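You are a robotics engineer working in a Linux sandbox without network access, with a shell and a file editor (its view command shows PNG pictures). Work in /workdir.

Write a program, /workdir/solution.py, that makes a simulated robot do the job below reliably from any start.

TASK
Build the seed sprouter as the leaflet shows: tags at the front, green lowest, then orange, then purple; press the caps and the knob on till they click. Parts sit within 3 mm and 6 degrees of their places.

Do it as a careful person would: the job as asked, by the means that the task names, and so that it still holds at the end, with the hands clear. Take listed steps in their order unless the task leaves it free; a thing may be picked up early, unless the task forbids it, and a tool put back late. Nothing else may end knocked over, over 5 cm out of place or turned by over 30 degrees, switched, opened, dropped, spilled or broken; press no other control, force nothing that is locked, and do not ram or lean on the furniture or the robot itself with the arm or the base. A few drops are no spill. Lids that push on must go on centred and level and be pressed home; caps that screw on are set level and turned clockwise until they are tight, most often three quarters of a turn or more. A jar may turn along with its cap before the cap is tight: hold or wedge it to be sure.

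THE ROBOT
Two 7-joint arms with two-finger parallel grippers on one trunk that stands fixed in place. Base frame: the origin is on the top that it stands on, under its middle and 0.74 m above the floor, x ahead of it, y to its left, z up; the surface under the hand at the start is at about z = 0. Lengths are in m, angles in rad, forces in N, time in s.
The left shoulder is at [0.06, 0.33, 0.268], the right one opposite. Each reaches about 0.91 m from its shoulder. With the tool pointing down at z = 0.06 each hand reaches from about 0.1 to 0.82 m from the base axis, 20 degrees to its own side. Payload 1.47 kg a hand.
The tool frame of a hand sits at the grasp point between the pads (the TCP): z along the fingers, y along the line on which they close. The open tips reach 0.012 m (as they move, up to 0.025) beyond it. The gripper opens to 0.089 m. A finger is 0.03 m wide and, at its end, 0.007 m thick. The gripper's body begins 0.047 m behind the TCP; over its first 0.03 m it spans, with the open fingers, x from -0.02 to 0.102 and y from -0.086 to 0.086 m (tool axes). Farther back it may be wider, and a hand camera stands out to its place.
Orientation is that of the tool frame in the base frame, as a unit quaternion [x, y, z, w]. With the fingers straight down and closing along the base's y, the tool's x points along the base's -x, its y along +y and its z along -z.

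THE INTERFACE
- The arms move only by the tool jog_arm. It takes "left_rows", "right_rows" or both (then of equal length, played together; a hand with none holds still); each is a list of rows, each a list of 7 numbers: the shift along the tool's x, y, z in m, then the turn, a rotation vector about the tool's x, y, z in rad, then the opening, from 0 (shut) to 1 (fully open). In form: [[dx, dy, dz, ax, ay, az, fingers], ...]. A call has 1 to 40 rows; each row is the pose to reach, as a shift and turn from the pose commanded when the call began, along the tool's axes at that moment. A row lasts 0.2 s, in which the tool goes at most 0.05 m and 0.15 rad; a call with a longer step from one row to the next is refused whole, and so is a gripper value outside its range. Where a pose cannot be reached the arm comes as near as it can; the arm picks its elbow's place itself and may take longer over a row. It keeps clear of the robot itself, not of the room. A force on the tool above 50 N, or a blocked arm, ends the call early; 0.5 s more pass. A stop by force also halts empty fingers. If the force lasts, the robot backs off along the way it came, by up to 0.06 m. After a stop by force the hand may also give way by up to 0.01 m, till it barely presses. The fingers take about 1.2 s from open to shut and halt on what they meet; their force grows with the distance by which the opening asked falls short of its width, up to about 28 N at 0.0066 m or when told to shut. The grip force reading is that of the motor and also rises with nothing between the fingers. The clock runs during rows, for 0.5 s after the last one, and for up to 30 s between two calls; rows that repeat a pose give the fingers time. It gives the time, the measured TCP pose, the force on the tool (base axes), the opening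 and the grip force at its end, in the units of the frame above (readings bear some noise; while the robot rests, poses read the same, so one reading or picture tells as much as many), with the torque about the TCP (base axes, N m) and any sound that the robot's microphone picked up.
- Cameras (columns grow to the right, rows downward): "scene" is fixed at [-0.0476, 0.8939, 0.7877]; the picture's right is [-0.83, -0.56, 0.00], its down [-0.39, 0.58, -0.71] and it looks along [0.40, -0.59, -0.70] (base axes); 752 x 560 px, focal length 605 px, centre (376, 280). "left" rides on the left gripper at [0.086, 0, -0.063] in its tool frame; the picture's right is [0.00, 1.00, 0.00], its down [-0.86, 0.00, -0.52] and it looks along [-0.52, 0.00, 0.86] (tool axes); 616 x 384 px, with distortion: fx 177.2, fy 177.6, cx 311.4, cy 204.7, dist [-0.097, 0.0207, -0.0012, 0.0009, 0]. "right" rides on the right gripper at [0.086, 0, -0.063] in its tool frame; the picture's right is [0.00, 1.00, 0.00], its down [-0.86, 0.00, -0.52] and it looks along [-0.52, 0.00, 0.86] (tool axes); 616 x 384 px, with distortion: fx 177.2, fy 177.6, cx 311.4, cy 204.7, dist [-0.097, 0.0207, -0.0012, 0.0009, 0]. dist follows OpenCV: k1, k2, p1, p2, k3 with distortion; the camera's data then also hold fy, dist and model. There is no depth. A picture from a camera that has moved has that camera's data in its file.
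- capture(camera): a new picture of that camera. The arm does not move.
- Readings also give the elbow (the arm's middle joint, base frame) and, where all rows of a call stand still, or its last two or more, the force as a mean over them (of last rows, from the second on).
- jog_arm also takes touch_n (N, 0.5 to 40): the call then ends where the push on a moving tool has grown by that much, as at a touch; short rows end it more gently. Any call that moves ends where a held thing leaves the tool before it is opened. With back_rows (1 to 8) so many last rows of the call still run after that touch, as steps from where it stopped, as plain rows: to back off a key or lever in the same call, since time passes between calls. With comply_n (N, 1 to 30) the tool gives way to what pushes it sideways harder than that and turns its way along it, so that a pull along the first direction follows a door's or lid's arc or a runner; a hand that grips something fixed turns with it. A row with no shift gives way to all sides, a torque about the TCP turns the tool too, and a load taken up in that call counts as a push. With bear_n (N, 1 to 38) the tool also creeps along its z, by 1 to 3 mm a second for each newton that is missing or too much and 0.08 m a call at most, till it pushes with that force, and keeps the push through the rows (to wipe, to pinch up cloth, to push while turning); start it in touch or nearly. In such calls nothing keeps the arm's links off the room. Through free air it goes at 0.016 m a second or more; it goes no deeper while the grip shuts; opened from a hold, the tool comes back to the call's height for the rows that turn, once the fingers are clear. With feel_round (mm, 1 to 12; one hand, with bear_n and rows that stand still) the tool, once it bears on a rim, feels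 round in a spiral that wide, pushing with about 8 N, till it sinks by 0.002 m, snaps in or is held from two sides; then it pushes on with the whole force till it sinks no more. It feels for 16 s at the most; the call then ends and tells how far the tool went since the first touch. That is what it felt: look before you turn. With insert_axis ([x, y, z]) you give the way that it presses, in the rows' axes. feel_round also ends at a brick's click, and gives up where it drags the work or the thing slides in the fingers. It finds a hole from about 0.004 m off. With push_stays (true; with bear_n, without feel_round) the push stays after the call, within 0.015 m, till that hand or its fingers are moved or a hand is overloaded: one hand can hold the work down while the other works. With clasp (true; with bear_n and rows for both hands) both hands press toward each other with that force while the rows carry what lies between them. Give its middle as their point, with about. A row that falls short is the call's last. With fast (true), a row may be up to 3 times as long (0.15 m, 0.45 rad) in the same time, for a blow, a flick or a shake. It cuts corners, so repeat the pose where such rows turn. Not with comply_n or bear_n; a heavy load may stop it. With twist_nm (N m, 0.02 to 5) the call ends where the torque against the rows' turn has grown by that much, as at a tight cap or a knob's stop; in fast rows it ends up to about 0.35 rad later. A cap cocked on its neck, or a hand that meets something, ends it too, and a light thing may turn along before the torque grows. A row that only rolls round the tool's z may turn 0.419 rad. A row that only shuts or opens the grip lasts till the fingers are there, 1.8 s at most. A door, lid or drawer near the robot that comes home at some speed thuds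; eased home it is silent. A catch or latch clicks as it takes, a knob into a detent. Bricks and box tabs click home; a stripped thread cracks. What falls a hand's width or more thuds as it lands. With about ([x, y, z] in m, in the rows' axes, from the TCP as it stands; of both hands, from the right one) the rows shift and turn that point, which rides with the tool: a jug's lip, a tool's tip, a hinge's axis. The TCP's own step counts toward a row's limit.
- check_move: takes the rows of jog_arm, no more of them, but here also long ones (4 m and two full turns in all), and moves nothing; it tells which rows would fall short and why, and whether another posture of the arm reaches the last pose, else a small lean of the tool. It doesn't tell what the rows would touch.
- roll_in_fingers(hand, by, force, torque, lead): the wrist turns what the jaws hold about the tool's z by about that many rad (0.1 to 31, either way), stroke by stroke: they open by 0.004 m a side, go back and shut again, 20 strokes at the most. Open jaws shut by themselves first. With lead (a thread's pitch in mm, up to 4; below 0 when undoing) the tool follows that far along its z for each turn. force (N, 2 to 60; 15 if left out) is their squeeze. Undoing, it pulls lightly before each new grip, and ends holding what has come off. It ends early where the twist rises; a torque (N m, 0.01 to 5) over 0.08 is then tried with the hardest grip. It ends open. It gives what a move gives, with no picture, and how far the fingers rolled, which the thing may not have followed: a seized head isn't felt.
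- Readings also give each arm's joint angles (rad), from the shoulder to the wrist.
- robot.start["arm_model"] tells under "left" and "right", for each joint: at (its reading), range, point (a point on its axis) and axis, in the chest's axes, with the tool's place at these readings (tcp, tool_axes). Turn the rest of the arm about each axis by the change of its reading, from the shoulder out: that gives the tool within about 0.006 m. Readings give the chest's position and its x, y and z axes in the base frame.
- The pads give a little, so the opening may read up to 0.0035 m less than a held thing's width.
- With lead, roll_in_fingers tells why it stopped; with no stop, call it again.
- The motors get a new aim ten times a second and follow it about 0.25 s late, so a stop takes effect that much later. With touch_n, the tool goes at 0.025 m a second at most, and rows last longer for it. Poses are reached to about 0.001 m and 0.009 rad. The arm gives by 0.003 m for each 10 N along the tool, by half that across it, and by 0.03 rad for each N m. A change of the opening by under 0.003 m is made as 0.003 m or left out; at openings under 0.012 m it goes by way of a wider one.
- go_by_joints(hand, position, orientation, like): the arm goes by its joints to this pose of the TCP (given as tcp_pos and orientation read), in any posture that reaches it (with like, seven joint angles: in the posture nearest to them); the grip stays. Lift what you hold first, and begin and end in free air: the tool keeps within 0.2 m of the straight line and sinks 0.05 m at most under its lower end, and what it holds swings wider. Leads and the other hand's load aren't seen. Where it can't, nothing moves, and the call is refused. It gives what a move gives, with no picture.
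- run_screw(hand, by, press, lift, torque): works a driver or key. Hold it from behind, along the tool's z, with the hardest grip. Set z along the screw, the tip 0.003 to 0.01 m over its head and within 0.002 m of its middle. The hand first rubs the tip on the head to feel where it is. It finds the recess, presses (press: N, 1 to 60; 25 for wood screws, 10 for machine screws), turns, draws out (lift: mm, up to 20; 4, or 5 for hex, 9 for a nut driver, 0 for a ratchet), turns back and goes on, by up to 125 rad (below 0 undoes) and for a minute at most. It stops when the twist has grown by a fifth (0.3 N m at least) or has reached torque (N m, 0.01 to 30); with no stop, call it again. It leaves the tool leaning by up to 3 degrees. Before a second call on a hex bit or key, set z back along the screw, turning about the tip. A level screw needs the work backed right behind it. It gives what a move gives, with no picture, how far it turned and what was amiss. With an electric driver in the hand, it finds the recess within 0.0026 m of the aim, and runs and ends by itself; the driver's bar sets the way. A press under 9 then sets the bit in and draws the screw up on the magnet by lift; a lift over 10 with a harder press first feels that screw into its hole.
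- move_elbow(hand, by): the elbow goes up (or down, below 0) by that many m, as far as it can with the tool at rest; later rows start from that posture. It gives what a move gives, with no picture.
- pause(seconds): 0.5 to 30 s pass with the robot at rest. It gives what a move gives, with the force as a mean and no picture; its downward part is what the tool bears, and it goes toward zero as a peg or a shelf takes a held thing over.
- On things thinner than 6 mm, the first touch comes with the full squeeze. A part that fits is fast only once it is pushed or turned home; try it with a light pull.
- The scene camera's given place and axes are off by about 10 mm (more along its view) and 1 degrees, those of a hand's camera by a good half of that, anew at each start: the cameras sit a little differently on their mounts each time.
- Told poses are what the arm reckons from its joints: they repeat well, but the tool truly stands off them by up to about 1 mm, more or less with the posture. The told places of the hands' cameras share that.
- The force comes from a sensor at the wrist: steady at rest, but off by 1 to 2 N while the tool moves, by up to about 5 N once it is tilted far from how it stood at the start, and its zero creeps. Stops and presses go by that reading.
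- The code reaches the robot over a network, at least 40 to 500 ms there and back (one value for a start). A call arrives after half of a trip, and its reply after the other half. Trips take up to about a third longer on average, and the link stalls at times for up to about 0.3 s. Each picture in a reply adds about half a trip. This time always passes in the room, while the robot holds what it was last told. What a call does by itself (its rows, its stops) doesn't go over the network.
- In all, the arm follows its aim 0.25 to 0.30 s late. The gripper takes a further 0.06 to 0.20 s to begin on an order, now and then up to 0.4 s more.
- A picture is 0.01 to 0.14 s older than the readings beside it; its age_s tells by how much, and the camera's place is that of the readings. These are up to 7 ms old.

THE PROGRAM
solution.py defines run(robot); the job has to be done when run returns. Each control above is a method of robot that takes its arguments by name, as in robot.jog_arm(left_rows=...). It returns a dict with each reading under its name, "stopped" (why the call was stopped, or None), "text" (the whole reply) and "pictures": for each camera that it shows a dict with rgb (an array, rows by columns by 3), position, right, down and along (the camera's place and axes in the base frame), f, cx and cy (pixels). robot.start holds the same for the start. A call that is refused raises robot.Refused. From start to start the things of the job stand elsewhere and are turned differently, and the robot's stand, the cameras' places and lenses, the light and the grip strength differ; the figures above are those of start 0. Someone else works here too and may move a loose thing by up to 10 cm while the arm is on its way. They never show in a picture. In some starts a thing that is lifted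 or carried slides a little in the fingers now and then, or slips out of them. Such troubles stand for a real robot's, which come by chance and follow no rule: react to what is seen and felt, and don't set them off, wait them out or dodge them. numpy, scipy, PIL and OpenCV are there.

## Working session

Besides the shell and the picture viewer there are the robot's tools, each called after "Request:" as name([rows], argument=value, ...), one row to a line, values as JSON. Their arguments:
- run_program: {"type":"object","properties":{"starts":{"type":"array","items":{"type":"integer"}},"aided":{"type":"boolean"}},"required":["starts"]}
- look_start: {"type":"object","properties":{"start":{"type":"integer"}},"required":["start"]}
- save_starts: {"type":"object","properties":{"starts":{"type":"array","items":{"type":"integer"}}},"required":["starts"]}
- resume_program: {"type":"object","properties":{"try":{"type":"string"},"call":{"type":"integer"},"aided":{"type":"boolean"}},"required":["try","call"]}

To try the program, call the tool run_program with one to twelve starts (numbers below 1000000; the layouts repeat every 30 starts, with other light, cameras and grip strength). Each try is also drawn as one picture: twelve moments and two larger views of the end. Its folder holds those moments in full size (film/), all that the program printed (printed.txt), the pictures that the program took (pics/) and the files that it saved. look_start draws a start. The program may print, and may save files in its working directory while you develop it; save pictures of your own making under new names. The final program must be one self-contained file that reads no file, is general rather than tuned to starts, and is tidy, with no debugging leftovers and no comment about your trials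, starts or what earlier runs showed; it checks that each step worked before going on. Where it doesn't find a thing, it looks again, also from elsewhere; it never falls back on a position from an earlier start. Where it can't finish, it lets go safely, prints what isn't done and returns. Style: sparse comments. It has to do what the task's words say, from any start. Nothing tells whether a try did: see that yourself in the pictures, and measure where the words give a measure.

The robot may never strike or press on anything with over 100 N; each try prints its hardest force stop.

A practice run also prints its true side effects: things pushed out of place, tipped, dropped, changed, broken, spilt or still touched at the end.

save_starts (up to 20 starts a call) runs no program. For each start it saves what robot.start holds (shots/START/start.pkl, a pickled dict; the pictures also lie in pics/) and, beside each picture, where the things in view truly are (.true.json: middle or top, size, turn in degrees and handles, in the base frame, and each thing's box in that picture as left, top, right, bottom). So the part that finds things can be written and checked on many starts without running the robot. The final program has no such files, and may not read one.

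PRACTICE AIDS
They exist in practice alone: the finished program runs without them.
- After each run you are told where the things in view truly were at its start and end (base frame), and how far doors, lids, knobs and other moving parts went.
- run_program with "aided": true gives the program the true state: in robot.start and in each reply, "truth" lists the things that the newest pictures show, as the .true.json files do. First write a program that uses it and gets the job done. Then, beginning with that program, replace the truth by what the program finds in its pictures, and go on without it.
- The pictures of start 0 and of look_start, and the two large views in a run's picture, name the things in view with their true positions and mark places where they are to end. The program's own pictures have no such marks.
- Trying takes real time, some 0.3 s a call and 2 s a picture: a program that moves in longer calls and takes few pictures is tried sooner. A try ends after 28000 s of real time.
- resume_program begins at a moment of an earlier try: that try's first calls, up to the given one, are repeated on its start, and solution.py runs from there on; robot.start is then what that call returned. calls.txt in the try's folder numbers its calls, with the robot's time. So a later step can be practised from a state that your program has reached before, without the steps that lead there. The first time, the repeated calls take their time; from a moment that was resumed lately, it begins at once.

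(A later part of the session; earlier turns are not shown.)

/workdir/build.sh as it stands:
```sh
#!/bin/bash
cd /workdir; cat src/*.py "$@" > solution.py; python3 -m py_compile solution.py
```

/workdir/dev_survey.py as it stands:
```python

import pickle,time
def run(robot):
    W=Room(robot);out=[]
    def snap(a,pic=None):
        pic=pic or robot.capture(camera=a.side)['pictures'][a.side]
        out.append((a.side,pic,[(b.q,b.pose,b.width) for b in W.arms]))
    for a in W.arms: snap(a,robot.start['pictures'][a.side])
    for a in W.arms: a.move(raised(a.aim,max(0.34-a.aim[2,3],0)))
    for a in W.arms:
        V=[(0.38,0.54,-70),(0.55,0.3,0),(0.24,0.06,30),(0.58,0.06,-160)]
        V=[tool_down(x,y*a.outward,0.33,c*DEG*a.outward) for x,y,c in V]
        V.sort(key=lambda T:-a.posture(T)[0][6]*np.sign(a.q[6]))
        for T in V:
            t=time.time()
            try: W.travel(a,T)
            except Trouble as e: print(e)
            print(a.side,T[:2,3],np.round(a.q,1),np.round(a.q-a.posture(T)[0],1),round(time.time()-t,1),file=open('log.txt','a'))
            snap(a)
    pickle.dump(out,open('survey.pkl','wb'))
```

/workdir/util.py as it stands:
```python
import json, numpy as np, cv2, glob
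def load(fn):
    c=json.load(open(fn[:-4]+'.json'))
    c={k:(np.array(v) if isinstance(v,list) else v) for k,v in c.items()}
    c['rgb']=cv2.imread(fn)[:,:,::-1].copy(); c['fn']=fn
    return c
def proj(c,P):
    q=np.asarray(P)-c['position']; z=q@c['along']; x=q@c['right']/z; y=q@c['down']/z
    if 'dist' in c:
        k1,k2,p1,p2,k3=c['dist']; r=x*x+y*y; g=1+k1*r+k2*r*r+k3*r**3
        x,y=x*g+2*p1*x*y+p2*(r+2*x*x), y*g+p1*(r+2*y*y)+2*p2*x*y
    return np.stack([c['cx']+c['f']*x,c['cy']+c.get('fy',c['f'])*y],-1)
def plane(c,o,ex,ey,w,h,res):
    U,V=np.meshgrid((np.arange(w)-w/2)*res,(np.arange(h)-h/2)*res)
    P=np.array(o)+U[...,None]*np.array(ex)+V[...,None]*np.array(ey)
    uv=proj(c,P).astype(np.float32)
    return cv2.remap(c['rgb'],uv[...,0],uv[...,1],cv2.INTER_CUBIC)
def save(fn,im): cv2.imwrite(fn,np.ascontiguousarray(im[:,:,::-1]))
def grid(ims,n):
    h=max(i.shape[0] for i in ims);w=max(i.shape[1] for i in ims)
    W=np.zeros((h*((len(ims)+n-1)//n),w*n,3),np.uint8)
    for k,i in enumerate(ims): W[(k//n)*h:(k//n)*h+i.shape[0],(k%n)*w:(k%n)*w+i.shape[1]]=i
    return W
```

View /workdir/v/a.png

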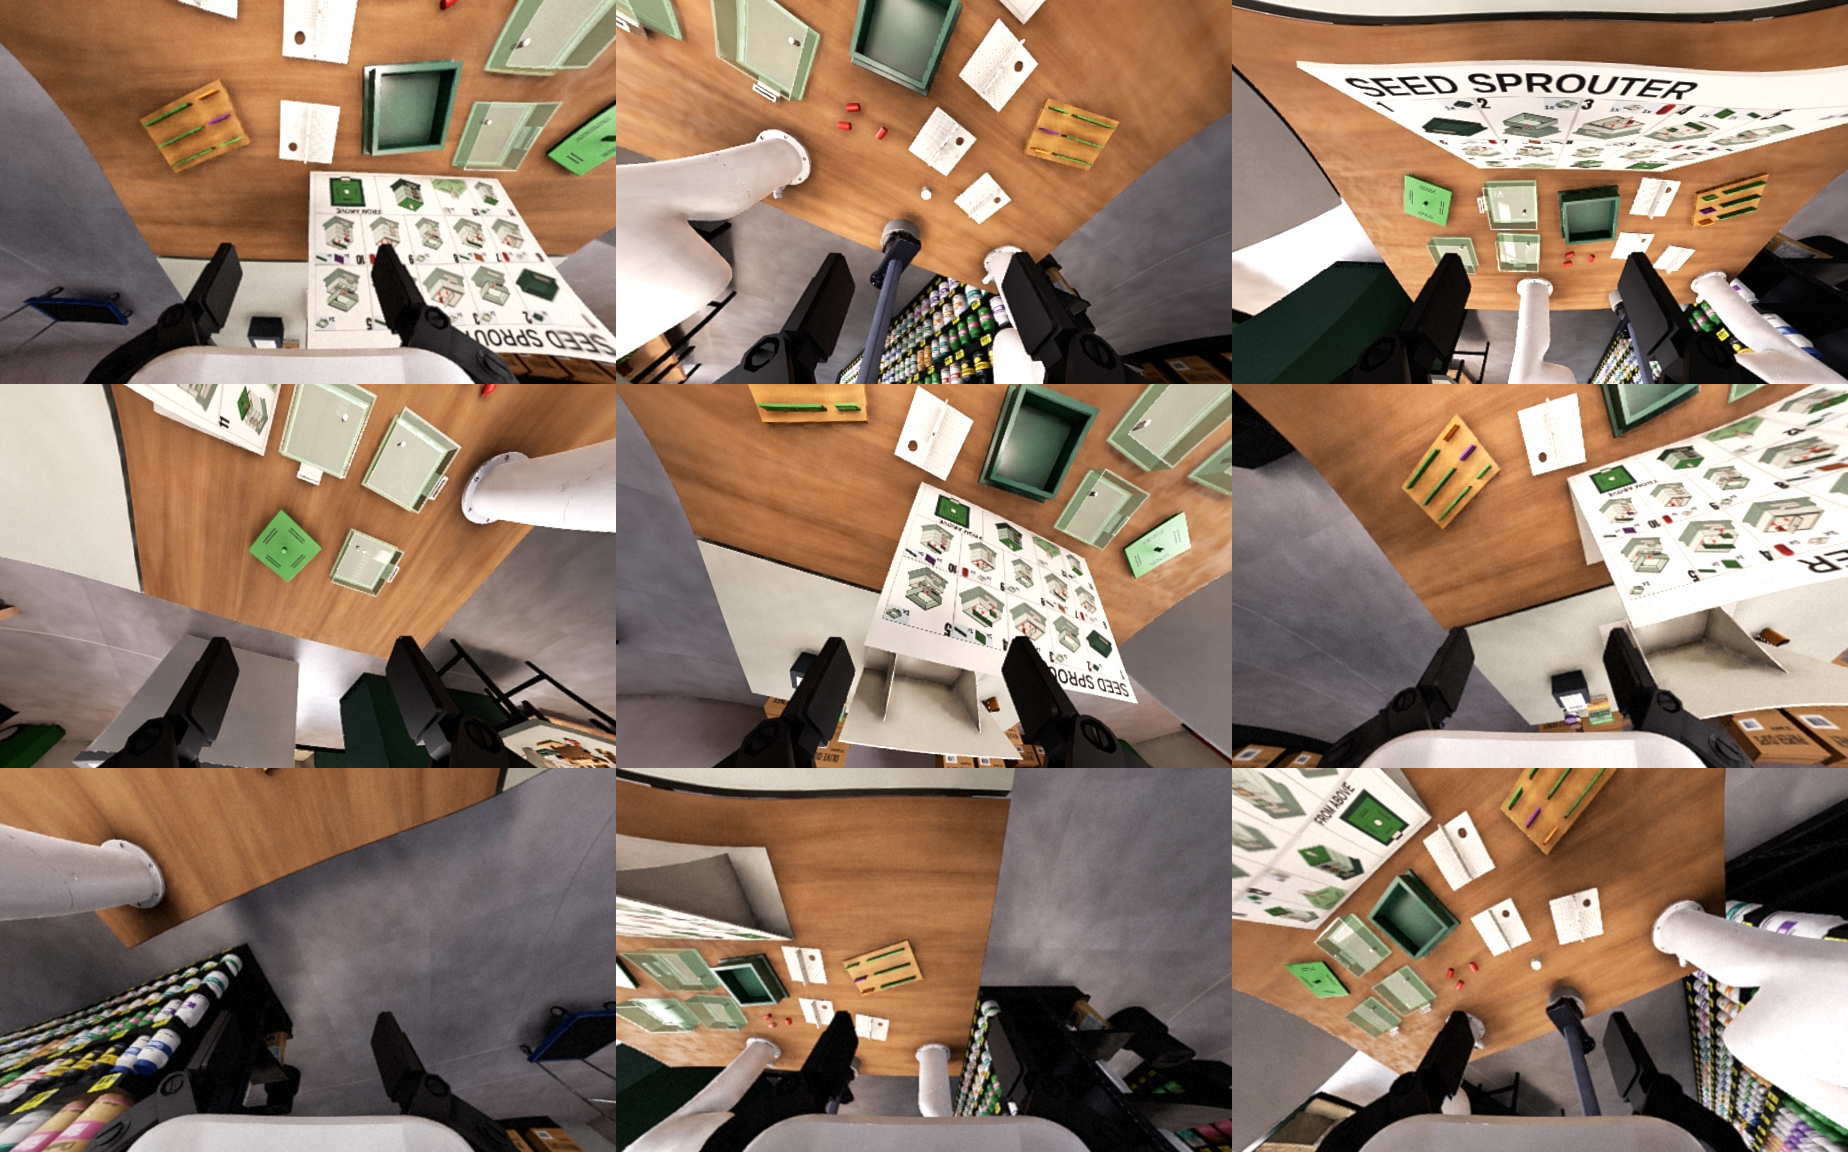

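```bash
cd /workdir; sed -i 's/(0.38,0.54,-70)/(0.4,0.48,-65)/' dev_survey.py; ./build.sh dev_survey.py; cat > t.py <<'E'
from util import *
import pickle
R={}
for s in range(30):
  for cam in('left','right'):
    c=load(f'shots/{s}/pics/000_{cam}.png');im=cv2.GaussianBlur(c['rgb'].astype(np.float32),(0,0),.7);L=np.log(im+8);a=L[...,1]-L[...,0];b=L[...,2]-L[...,0]
    w=(a<-.15)&(a>-.8)&(b<-.4)&(b>-1.6)&(b<a-.15)&(im[...,0]>50)
    F=np.dstack([a,b,im.max(2)/np.median(im[w][:,0])])
    R.setdefault('woodmed',[]).append([[np.median(a[w]),np.median(b[w]),np.median(im[w][:,0])/255]]);R.setdefault('wood',[]).append(F[w][::50])
    for t in json.load(open(f'shots/{s}/pics/000_{cam}.true.json'))['things']:
        p=np.array(t['centre']);
        if (p-c['position'])@c['along']<.1: continue
        u,v=proj(c,p).round().astype(int)
        if not(10<u<600 and 10<v<235): continue
        n=t['name'];P=F[v-10:v+10,u-10:u+10].reshape(-1,3)
        if n=='siphon cap': P=P[np.argsort(P[:,0])[10:30]]
        if n in('sieve divider','mung tag'): P=P[np.argsort(-P[:,0])[10:30]]
        if n=='radish tag': P=P[np.argsort(P[:,0]-P[:,1])[10:30]]
        if n=='lentil tag': P=P[np.argsort(P[:,1])[10:30]]
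        R.setdefault(n,[]).append(np.median(P,0)[None])
np.set_printoptions(precision=2,suppress=True,linewidth=170)
for k,v in R.items():
    v=np.vstack(v);print(k.ljust(15),*np.percentile(v,[2,15,50,85,98],axis=0).T)
E
python3 t.py
```

```text
woodmed         [-0.46 -0.42 -0.38 -0.34 -0.31] [-0.99 -0.91 -0.83 -0.77 -0.73] [0.52 0.55 0.63 0.7  0.78]
wood            [-0.5  -0.44 -0.38 -0.31 -0.22] [-1.14 -0.97 -0.84 -0.72 -0.5 ] [0.57 0.8  1.   1.14 1.27]
sprouter basin  [-0.    0.07  0.23  0.36  0.47] [-0.19 -0.11  0.02  0.11  0.22] [0.51 0.57 0.72 0.99 1.36]
sprouting tray  [-0.08 -0.05 -0.02  0.01  0.03] [-0.3  -0.25 -0.18 -0.11 -0.04] [0.98 1.03 1.1  1.21 1.54]
seed sieve      [-0.1  -0.06 -0.04 -0.    0.02] [-0.22 -0.16 -0.09 -0.04 -0.  ] [1.22 1.27 1.42 1.52 1.62]
mung tag        [-0.14  0.03  0.22  0.31  0.36] [-1.03 -0.8  -0.56 -0.41 -0.35] [0.45 0.54 0.69 0.82 1.02]
sieve divider   [-0.1   0.01  0.2   0.4   0.55] [-1.21 -0.98 -0.76 -0.62 -0.49] [0.27 0.35 0.48 0.68 0.78]
radish tag      [-0.83 -0.74 -0.65 -0.58 -0.54] [-0.61 -0.38 -0.21 -0.08  0.05] [0.44 0.5  0.64 0.81 0.96]
sprouter lid    [0.28 0.38 0.46 0.53 0.56] [-0.34 -0.3  -0.23 -0.14 -0.09] [0.86 0.92 1.03 1.11 1.31]
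siphon cap      [-1.78 -1.54 -1.28 -1.1  -0.91] [-2.13 -1.9  -1.62 -1.38 -1.16] [0.66 0.85 1.09 1.24 1.39]
lentil tag      [-0.72 -0.63 -0.54 -0.46 -0.4 ] [-1.9  -1.73 -1.5  -1.3  -1.17] [0.75 0.89 1.05 1.16 1.29]
```

Request:
run_program(starts=[29,15,19,4,9])

```text
start 29: the program ran to its end; ended at 42 s after 23 calls; force stops 0; side effects: none; picture: runs/009_start29/film.png
truly, at the start (base frame, m): sprouter basin middle [0.5, -0.06, 0.023], turned 180.0 degrees; sprouting tray middle [0.641, 0.132, 0.021], turned -165.0 degrees; seed sieve middle [0.369, 0.191, 0.014], turned 55.0 degrees; sieve divider middle [0.169, -0.064, 0.017], turned 173.0 degrees; mung tag middle [0.246, -0.153, 0.019], turned 173.0 degrees; sprouting tray middle [0.711, -0.07, 0.021], turned -154.0 degrees; seed sieve middle [0.171, -0.245, 0.014], turned 86.0 degrees; sieve divider middle [0.165, -0.103, 0.017], turned 173.0 degrees; lentil tag middle [0.256, -0.074, 0.019], turned 173.0 degrees; seed sieve middle [0.182, 0.047, 0.014], turned -157.0 degrees; sieve divider middle [0.16, -0.143, 0.017], turned 173.0 degrees; radish tag middle [0.251, -0.114, 0.019], turned 173.0 degrees; sprouting tray middle [0.83, 0.153, 0.021], turned 92.0 degrees; sprouter lid middle [0.872, -0.161, 0.013], turned 1.0 degrees; siphon cap middle [0.355, 0.011, 0.008], turned -107.0 degrees; siphon cap middle [0.443, -0.168, 0.008], turned -164.0 degrees
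truly, at the end (base frame, m): sprouter basin middle [0.5, -0.06, 0.023], turned 180.0 degrees; sprouting tray middle [0.641, 0.132, 0.021], turned -165.0 degrees; seed sieve middle [0.369, 0.191, 0.014], turned 55.0 degrees; sieve divider middle [0.169, -0.064, 0.017], turned 173.0 degrees; mung tag middle [0.246, -0.153, 0.019], turned 173.0 degrees; sprouting tray middle [0.711, -0.07, 0.021], turned -154.0 degrees; seed sieve middle [0.171, -0.245, 0.014], turned 86.0 degrees; sieve divider middle [0.165, -0.103, 0.017], turned 173.0 degrees; lentil tag middle [0.256, -0.074, 0.019], turned 173.0 degrees; seed sieve middle [0.182, 0.047, 0.014], turned -157.0 degrees; sieve divider middle [0.16, -0.143, 0.017], turned 173.0 degrees; radish tag middle [0.251, -0.114, 0.019], turned 173.0 degrees; sprouting tray middle [0.83, 0.153, 0.021], turned 92.0 degrees; sprouter lid middle [0.872, -0.161, 0.013], turned 1.0 degrees; siphon cap middle [0.355, 0.011, 0.008], turned -107.0 degrees; siphon cap middle [0.443, -0.168, 0.008], turned -164.0 degrees

start 15: the program ran to its end; ended at 41 s after 22 calls; force stops 0; side effects: none; picture: runs/009_start15/film.png
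truly, at the start (base frame, m): sprouter basin middle [0.405, -0.256, 0.023], turned 173.0 degrees; sprouting tray middle [0.279, -0.076, 0.021], turned 86.0 degrees; seed sieve middle [0.322, -0.424, 0.014], turned 74.0 degrees; sieve divider middle [0.425, -0.62, 0.017], turned -90.0 degrees; mung tag middle [0.505, -0.533, 0.019], turned -90.0 degrees; sprouting tray middle [0.45, -0.067, 0.021], turned -86.0 degrees; seed sieve middle [0.67, -0.583, 0.014], turned 72.0 degrees; sieve divider middle [0.465, -0.62, 0.017], turned -90.0 degrees; lentil tag middle [0.425, -0.533, 0.019], turned -90.0 degrees; seed sieve middle [0.279, -0.577, 0.014], turned -93.0 degrees; sieve divider middle [0.505, -0.62, 0.017], turned -90.0 degrees; radish tag middle [0.465, -0.533, 0.019], turned -90.0 degrees; sprouting tray middle [0.276, 0.148, 0.021], turned 5.0 degrees; sprouter lid middle [0.531, 0.123, 0.013], turned -177.0 degrees; siphon cap middle [0.29, -0.314, 0.008], turned -29.0 degrees; siphon cap middle [0.382, 0.118, 0.008], turned -121.0 degrees
truly, at the end (base frame, m): sprouter basin middle [0.405, -0.256, 0.023], turned 173.0 degrees; sprouting tray middle [0.279, -0.076, 0.021], turned 86.0 degrees; seed sieve middle [0.322, -0.424, 0.014], turned 74.0 degrees; sieve divider middle [0.425, -0.62, 0.017], turned -90.0 degrees; mung tag middle [0.505, -0.533, 0.019], turned -90.0 degrees; sprouting tray middle [0.45, -0.067, 0.021], turned -86.0 degrees; seed sieve middle [0.67, -0.583, 0.014], turned 72.0 degrees; sieve divider middle [0.465, -0.62, 0.017], turned -90.0 degrees; lentil tag middle [0.425, -0.533, 0.019], turned -90.0 degrees; seed sieve middle [0.279, -0.577, 0.014], turned -93.0 degrees; sieve divider middle [0.505, -0.62, 0.017],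 turned -90.0 degrees; radish tag middle [0.465, -0.533, 0.019], turned -90.0 degrees; sprouting tray middle [0.276, 0.148, 0.021], turned 5.0 degrees; sprouter lid middle [0.531, 0.123, 0.013], turned -177.0 degrees; siphon cap middle [0.29, -0.314, 0.008], turned -29.0 degrees; siphon cap middle [0.382, 0.118, 0.008], turned -121.0 degrees

start 19: the program ran to its end; ended at 41 s after 23 calls; force stops 0; side effects: none; picture: runs/009_start19/film.png
truly, at the start (base frame, m): sprouter basin middle [0.388, 0.095, 0.023], turned -49.0 degrees; sprouting tray middle [0.323, 0.276, 0.021], turned 138.0 degrees; seed sieve middle [0.229, 0.033, 0.014], turned -127.0 degrees; sieve divider middle [0.142, -0.216, 0.017], turned -126.0 degrees; mung tag middle [0.258, -0.193, 0.019], turned -126.0 degrees; sprouting tray middle [0.543, 0.164, 0.021], turned -138.0 degrees; seed sieve middle [0.294, -0.088, 0.014], turned -128.0 degrees; sieve divider middle [0.174, -0.24, 0.017], turned -126.0 degrees; lentil tag middle [0.193, -0.146, 0.019], turned -126.0 degrees; seed sieve middle [0.089, 0.094, 0.014], turned -154.0 degrees; sieve divider middle [0.206, -0.263, 0.017], turned -126.0 degrees; radish tag middle [0.225, -0.169, 0.019], turned -126.0 degrees; sprouting tray middle [0.466, 0.467, 0.021], turned -63.0 degrees; sprouter lid middle [0.683, 0.439, 0.013], turned -147.0 degrees; siphon cap middle [0.421, -0.049, 0.008], turned -58.0 degrees; siphon cap middle [0.653, 0.189, 0.008], turned 164.0 degrees
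truly, at the end (base frame, m): sprouter basin middle [0.388, 0.095, 0.023], turned -49.0 degrees; sprouting tray middle [0.323, 0.276, 0.021], turned 138.0 degrees; seed sieve middle [0.229, 0.033, 0.014], turned -127.0 degrees; sieve divider middle [0.142, -0.216, 0.017], turned -126.0 degrees; mung tag middle [0.258, -0.193, 0.019], turned -126.0 degrees; sprouting tray middle [0.543, 0.164, 0.021], turned -138.0 degrees; seed sieve middle [0.294, -0.088, 0.014], turned -128.0 degrees; sieve divider middle [0.174, -0.24, 0.017], turned -126.0 degrees; lentil tag middle [0.193, -0.146, 0.019], turned -126.0 degrees; seed sieve middle [0.089, 0.094, 0.014], turned -154.0 degrees; sieve divider middle [0.206, -0.263, 0.017], turned -126.0 degrees; radish tag middle [0.225, -0.169, 0.019], turned -126.0 degrees; sprouting tray middle [0.466, 0.467, 0.021], turned -63.0 degrees; sprouter lid middle [0.683, 0.439, 0.013], turned -147.0 degrees; siphon cap middle [0.421, -0.049, 0.008], turned -58.0 degrees; siphon cap middle [0.653, 0.189, 0.008], turned 164.0 degrees

start 4: the program ran to its end; ended at 41 s after 23 calls; force stops 0; side effects: none; picture: runs/009_start4/film.png
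truly, at the start (base frame, m): sprouter basin middle [0.348, -0.018, 0.023], turned -91.0 degrees; sprouting tray middle [0.126, 0.182, 0.021], turned -176.0 degrees; seed sieve middle [0.257, -0.168, 0.014], turned -91.0 degrees; sieve divider middle [0.483, -0.366, 0.017], turned -111.0 degrees; mung tag middle [0.589, -0.314, 0.019], turned -111.0 degrees; sprouting tray middle [0.384, 0.164, 0.021], turned -173.0 degrees; seed sieve middle [0.4, -0.182, 0.014], turned -88.0 degrees; sieve divider middle [0.52, -0.381, 0.017], turned -111.0 degrees; lentil tag middle [0.514, -0.285, 0.019], turned -111.0 degrees; seed sieve middle [0.248, -0.35, 0.014], turned -88.0 degrees; sieve divider middle [0.558, -0.395, 0.017], turned -111.0 degrees; radish tag middle [0.552, -0.3, 0.019], turned -111.0 degrees; sprouting tray middle [0.256, 0.387, 0.021], turned -68.0 degrees; sprouter lid middle [0.518, 0.398, 0.013], turned 83.0 degrees; siphon cap middle [0.117, -0.102, 0.008], turned -122.0 degrees; siphon cap middle [0.179, -0.04, 0.008], turned -81.0 degrees
truly, at the end (base frame, m): sprouter basin middle [0.348, -0.018, 0.023], turned -91.0 degrees; sprouting tray middle [0.126, 0.182, 0.021], turned -176.0 degrees; seed sieve middle [0.257, -0.168, 0.014], turned -91.0 degrees; sieve divider middle [0.483, -0.366, 0.017], turned -111.0 degrees; mung tag middle [0.589, -0.314, 0.019], turned -111.0 degrees; sprouting tray middle [0.384, 0.164, 0.021], turned -173.0 degrees; seed sieve middle [0.4, -0.182, 0.014], turned -88.0 degrees; sieve divider middle [0.52, -0.381, 0.017], turned -111.0 degrees; lentil tag middle [0.514, -0.285, 0.019], turned -111.0 degrees; seed sieve middle [0.248, -0.35, 0.014], turned -88.0 degrees; sieve divider middle [0.558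, -0.395, 0.017], turned -111.0 degrees; radish tag middle [0.552, -0.3, 0.019], turned -111.0 degrees; sprouting tray middle [0.256, 0.387, 0.021], turned -68.0 degrees; sprouter lid middle [0.518, 0.398, 0.013], turned 83.0 degrees; siphon cap middle [0.117, -0.102, 0.008], turned -122.0 degrees; siphon cap middle [0.179, -0.04, 0.008], turned -81.0 degrees

start 9: the program ran to its end; ended at 47 s after 23 calls; force stops 0; side effects: none; picture: runs/009_start9/film.png
truly, at the start (base frame, m): sprouter basin middle [0.38, 0.185, 0.023], turned 91.0 degrees; sprouting tray middle [0.282, 0.373, 0.021], turned 180.0 degrees; seed sieve middle [0.239, 0.052, 0.014], turned -91.0 degrees; sieve divider middle [0.373, -0.15, 0.017], turned -108.0 degrees; mung tag middle [0.476, -0.092, 0.019], turned -108.0 degrees; sprouting tray middle [0.433, 0.37, 0.021], turned -86.0 degrees; seed sieve middle [0.383, 0.032, 0.014], turned -86.0 degrees; sieve divider middle [0.411, -0.162, 0.017], turned -108.0 degrees; lentil tag middle [0.4, -0.067, 0.019], turned -108.0 degrees; seed sieve middle [0.193, -0.114, 0.014], turned -53.0 degrees; sieve divider middle [0.449, -0.174, 0.017], turned -108.0 degrees; radish tag middle [0.438, -0.079, 0.019], turned -108.0 degrees; sprouting tray middle [0.166, 0.593, 0.021], turned -37.0 degrees; sprouter lid middle [0.415, 0.548, 0.013], turned -143.0 degrees; siphon cap middle [0.241, 0.193, 0.008], turned 51.0 degrees; siphon cap middle [0.186, 0.151, 0.008], turned -143.0 degrees
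truly, at the end (base frame, m): sprouter basin middle [0.38, 0.185, 0.023], turned 91.0 degrees; sprouting tray middle [0.282, 0.373, 0.021], turned 180.0 degrees; seed sieve middle [0.239, 0.052, 0.014], turned -91.0 degrees; sieve divider middle [0.373, -0.15, 0.017], turned -108.0 degrees; mung tag middle [0.476, -0.092, 0.019], turned -108.0 degrees; sprouting tray middle [0.433, 0.37, 0.021], turned -86.0 degrees; seed sieve middle [0.383, 0.032, 0.014], turned -86.0 degrees; sieve divider middle [0.411, -0.162, 0.017], turned -108.0 degrees; lentil tag middle [0.4, -0.067, 0.019], turned -108.0 degrees; seed sieve middle [0.193, -0.114, 0.014], turned -53.0 degrees; sieve divider middle [0.449, -0.174, 0.017], turned -108.0 degrees; radish tag middle [0.438, -0.079, 0.019], turned -108.0 degrees; sprouting tray middle [0.166, 0.593, 0.021], turned -37.0 degrees; sprouter lid middle [0.415, 0.548, 0.013], turned -143.0 degrees; siphon cap middle [0.241, 0.193, 0.008], turned 51.0 degrees; siphon cap middle [0.186, 0.151, 0.008], turned -143.0 degrees
```

```bash
cd /workdir && ls && cat build.sh && cat src/00_geom.py src/10_models.py
```

```text
__pycache__
build.sh
cal0.py
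dev_survey.py
ex_base.py
lay.py
meas.py
meas2.py
meas3.py
pics
runs
shots
solution.py
src
start0
t.py
util.py
v
#!/bin/bash
cd /workdir; cat src/*.py "$@" > solution.py; python3 -m py_compile solution.py
"""Builds the three-storey seed sprouter. Poses are 4 x 4 matrices in the base frame."""
import cv2
import numpy as np
from scipy.spatial.transform import Rotation

MM = 0.001
PI = np.pi
DEG = PI / 180
EX, EY, EZ = np.eye(3)
inv = np.linalg.inv
norm = np.linalg.norm


def wrap(angle, period=2 * PI):
    return (angle + period / 2) % period - period / 2


def shift(x=0.0, y=0.0, z=0.0):
    T = np.eye(4)
    T[:3, 3] = x, y, z
    return T


def turn(vector):
    T = np.eye(4)
    T[:3, :3] = cv2.Rodrigues(np.asarray(vector, float))[0]
    return T


def twist(v):
    return shift(*v[:3]) @ turn(v[3:6])


def untwist(T):
    return np.r_[T[:3, 3], Rotation.from_matrix(T[:3, :3]).as_rotvec()]


def flat(x, y, z, yaw):
    return shift(x, y, z) @ turn(EZ * yaw)


def yaw_of(T):
    return np.arctan2(T[1, 0], T[0, 0])


def apply(T, points):
    return np.asarray(points) @ T[:3, :3].T + T[:3, 3]


def raised(T, height):
    return shift(z=height) @ T


def gap(A, B):
    v = untwist(inv(A) @ B)
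    return norm(v[:3]), norm(v[3:])


def box(x0, x1, y0, y1, z0, z1):
    """Corners of a box whose bounds are given in mm."""
    return np.array([[x, y, z] for x in (x0, x1) for y in (y0, y1) for z in (z0, z1)]) * MM


def slab(half, z0, z1):
    return box(-half, half, -half, half, z0, z1)


def cylinder(radius, z0, z1, x=0.0, y=0.0):
    a = np.arange(32) * PI / 16
    return np.vstack([np.c_[x + radius * np.cos(a), y + radius * np.sin(a), np.full(32, z)]
                      for z in (z0, z1)]) * MM


# Colour changes met when crossing an edge from outside to inside.
PALE = np.array([-0.3, 0.3, 1.0])
GREEN = np.array([-1.0, 1.0, 0.0])
RED = np.array([0.5, -1.0, 0.0])
PURPLE = np.array([0.0, -1.0, 1.0])
ORANGE = np.array([0.8, 0.0, -1.2])
DARK = np.full(3, -1 / 3)


def dots(xs, ys, zs):
    return np.array([[x, y, z] for x in xs for y in ys for z in zs]) * MM


def square_dots(half, z, n=6):
    return dots(np.linspace(-half, half, n), np.linspace(-half, half, n), [z])


def quartered(points):
    return [apply(turn(EZ * k * PI / 2), points) for k in range(4)]


class Kind:
    """Shape of a part; the origin is under its middle and its front faces -y.

    bodies are convex pieces seen by their silhouette, marks are flat figures on upward
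    faces, paint tells which colour is seen where, folds is the symmetry about z.
    """

    def __init__(self, name, solids, bodies, paint, marks=(), folds=1):
        self.name, self.bodies, self.marks = name, bodies, list(marks)
        self.paint, self.folds = paint, folds
        self.middles = np.array([s.mean(0) for s in solids])
        self.halves = np.array([np.ptp(s, axis=0) / 2 for s in solids])
        self.corners = np.vstack(solids)
        self.height = self.corners[:, 2].max()
        self.radius = norm(self.corners[:, :2], axis=1).max()
        self.points = np.vstack([
            dots(*[np.linspace(a, b, int((b - a) / 20) + 2) for a, b in zip(s[0] / MM, s[-1] / MM)])
            for s in solids])


def tag_kind(colour, contrast):
    plate = box(-17, 17, -1.5, 1.5, 0, 26)
    return Kind(colour + " tag", [plate], [(plate, contrast)],
                [(colour, dots(range(-14, 15, 4), [0], [21, 24.5]))], folds=2)


def round_kind(name, radius, height, contrast, colour):
    body = np.vstack([cylinder(radius, 1, height - 1), cylinder(radius - 1, 0, height)])
    core = cylinder(radius / 2, height / 4, height * 3 / 4)[::4]
    return Kind(name, [slab(radius, 0, height)], [(body, contrast)], [(colour, core)], folds=24)


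BASIN = Kind("basin", [slab(72, 0, 10), slab(64, 10, 46)],
             [(slab(64, 10, 46), GREEN), (slab(71.7, 1, 9.5), GREEN)],
             [("teal", np.vstack(quartered(dots(range(-50, 51, 20), [60], [46]))))],
             marks=[(slab(56.4, 46, 46), DARK)])
HOLDER = box(-20.5, 20.5, -83, -73.2, 8, 21)
TRAY = Kind("tray",
            [slab(58, 0, 6), box(-58, -55, -58, 58, 6, 42), box(55, 58, -58, 58, 6, 42),
             box(-58, 58, -58, -55, 6, 42), box(-58, 58, 55, 58, 6, 42), HOLDER,
             box(22, 30, 22, 30, 6, 21)],
            [(slab(58, 6, 42), PALE), (HOLDER, PALE)], [("mint", square_dots(45, 24))],
            marks=[(box(-17.4, 17.4, -79.8, -76.2, 21, 21), DARK)])
SIEVE = Kind("sieve", [slab(51, 0, 6), box(-1.5, 1.5, -49, 49, 6, 28)],
             [(slab(51, 4.5, 6), PALE)], [("white", square_dots(44, 6, 4))],
             marks=[(cylinder(8.5, 6, 6, 26, 26), DARK)])
LID = Kind("lid", [slab(58, 0, 10), slab(5, 10, 25)], [(slab(58, 6, 10), GREEN)],
           [("green", square_dots(50, 10, 5))], folds=4,
           marks=[(bar, DARK) for y in (37, 43)
                  for bar in quartered(box(-20, 20, y - 1, y + 1, 10.2, 10.2))])
DIVIDER = Kind("divider", [box(-49, 49, -1.5, 1.5, 0, 22)],
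               [(box(-49, 49, -1.5, 1.5, 0, 22), GREEN)],
               [("green", dots(range(-42, 43, 12), [0], [17, 20.5]))], folds=2)
TAGS = [tag_kind("green", GREEN), tag_kind("orange", ORANGE), tag_kind("purple", PURPLE)]
CAP = round_kind("cap", 7.3, 24, RED, "red")
KNOB = round_kind("knob", 12, 22, PALE, "white")
BOARD = box(-113, 63.5, -55, 55, 0, 12.5)
SLOTS = (-40, 0, 40)
RACK = Kind("rack", [BOARD], [(box(-49, 49, y - 1.5, y + 1.5, 12.5, 28), GREEN) for y in SLOTS],
            [("green", dots(range(-42, 43, 12), SLOTS, [23])),
             ("wood", dots([-100, -60, 0, 57], [-20, 20], [12.5]))])
SHEET = apply(turn(-EX * 30 * DEG), box(-210, 210, 0, 0, 3, 297))
LEAFLET = Kind("leaflet",
               [box(-215, 215, 15 * k - 3, 175, 26 * k, 26 * k + 30) for k in range(10)],
               [(SHEET, PALE)],
               [("white", apply(turn(-EX * 30 * DEG), dots([-204, -125, -42, 42, 204], [0],
                                                           range(20, 260, 30))))])


class Thing:
    def __init__(self, kind, pose):
        self.kind, self.pose = kind, pose
        self.placed = False

    @property
    def middle(self):
        return apply(self.pose, EZ * self.kind.height / 2)


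class Boxes:
    """The solids of some things, for distance and line-of-sight queries."""

    def __init__(self, things):
        frames = [inv(t.pose @ shift(*m)) for t in things for m in t.kind.middles]
        self.frames = np.array(frames).reshape(-1, 4, 4)
        self.halves = np.array([h for t in things for h in t.kind.halves]).reshape(-1, 1, 3)

    def local(self, points):
        return points @ self.frames[:, :3, :3].transpose(0, 2, 1) + self.frames[:, None, :3, 3]

    def distance(self, points):
        d = abs(self.local(points)) - self.halves
        return (norm(np.maximum(d, 0), axis=2) + np.minimum(d.max(2), 0)).min(0, initial=1.0)

    def hide(self, eye, points, grow):
        start = self.local(eye[None])
        way = self.local(points) - start + 1e-12
        halves = np.maximum(self.halves + grow, 1e-5)
        a, b = (-halves - start) / way, (halves - start) / way
        enter, leave = np.minimum(a, b).max(2), np.maximum(a, b).min(2)
        return ((enter < leave) & (leave > 0) & (enter < 1)).any(0)
```

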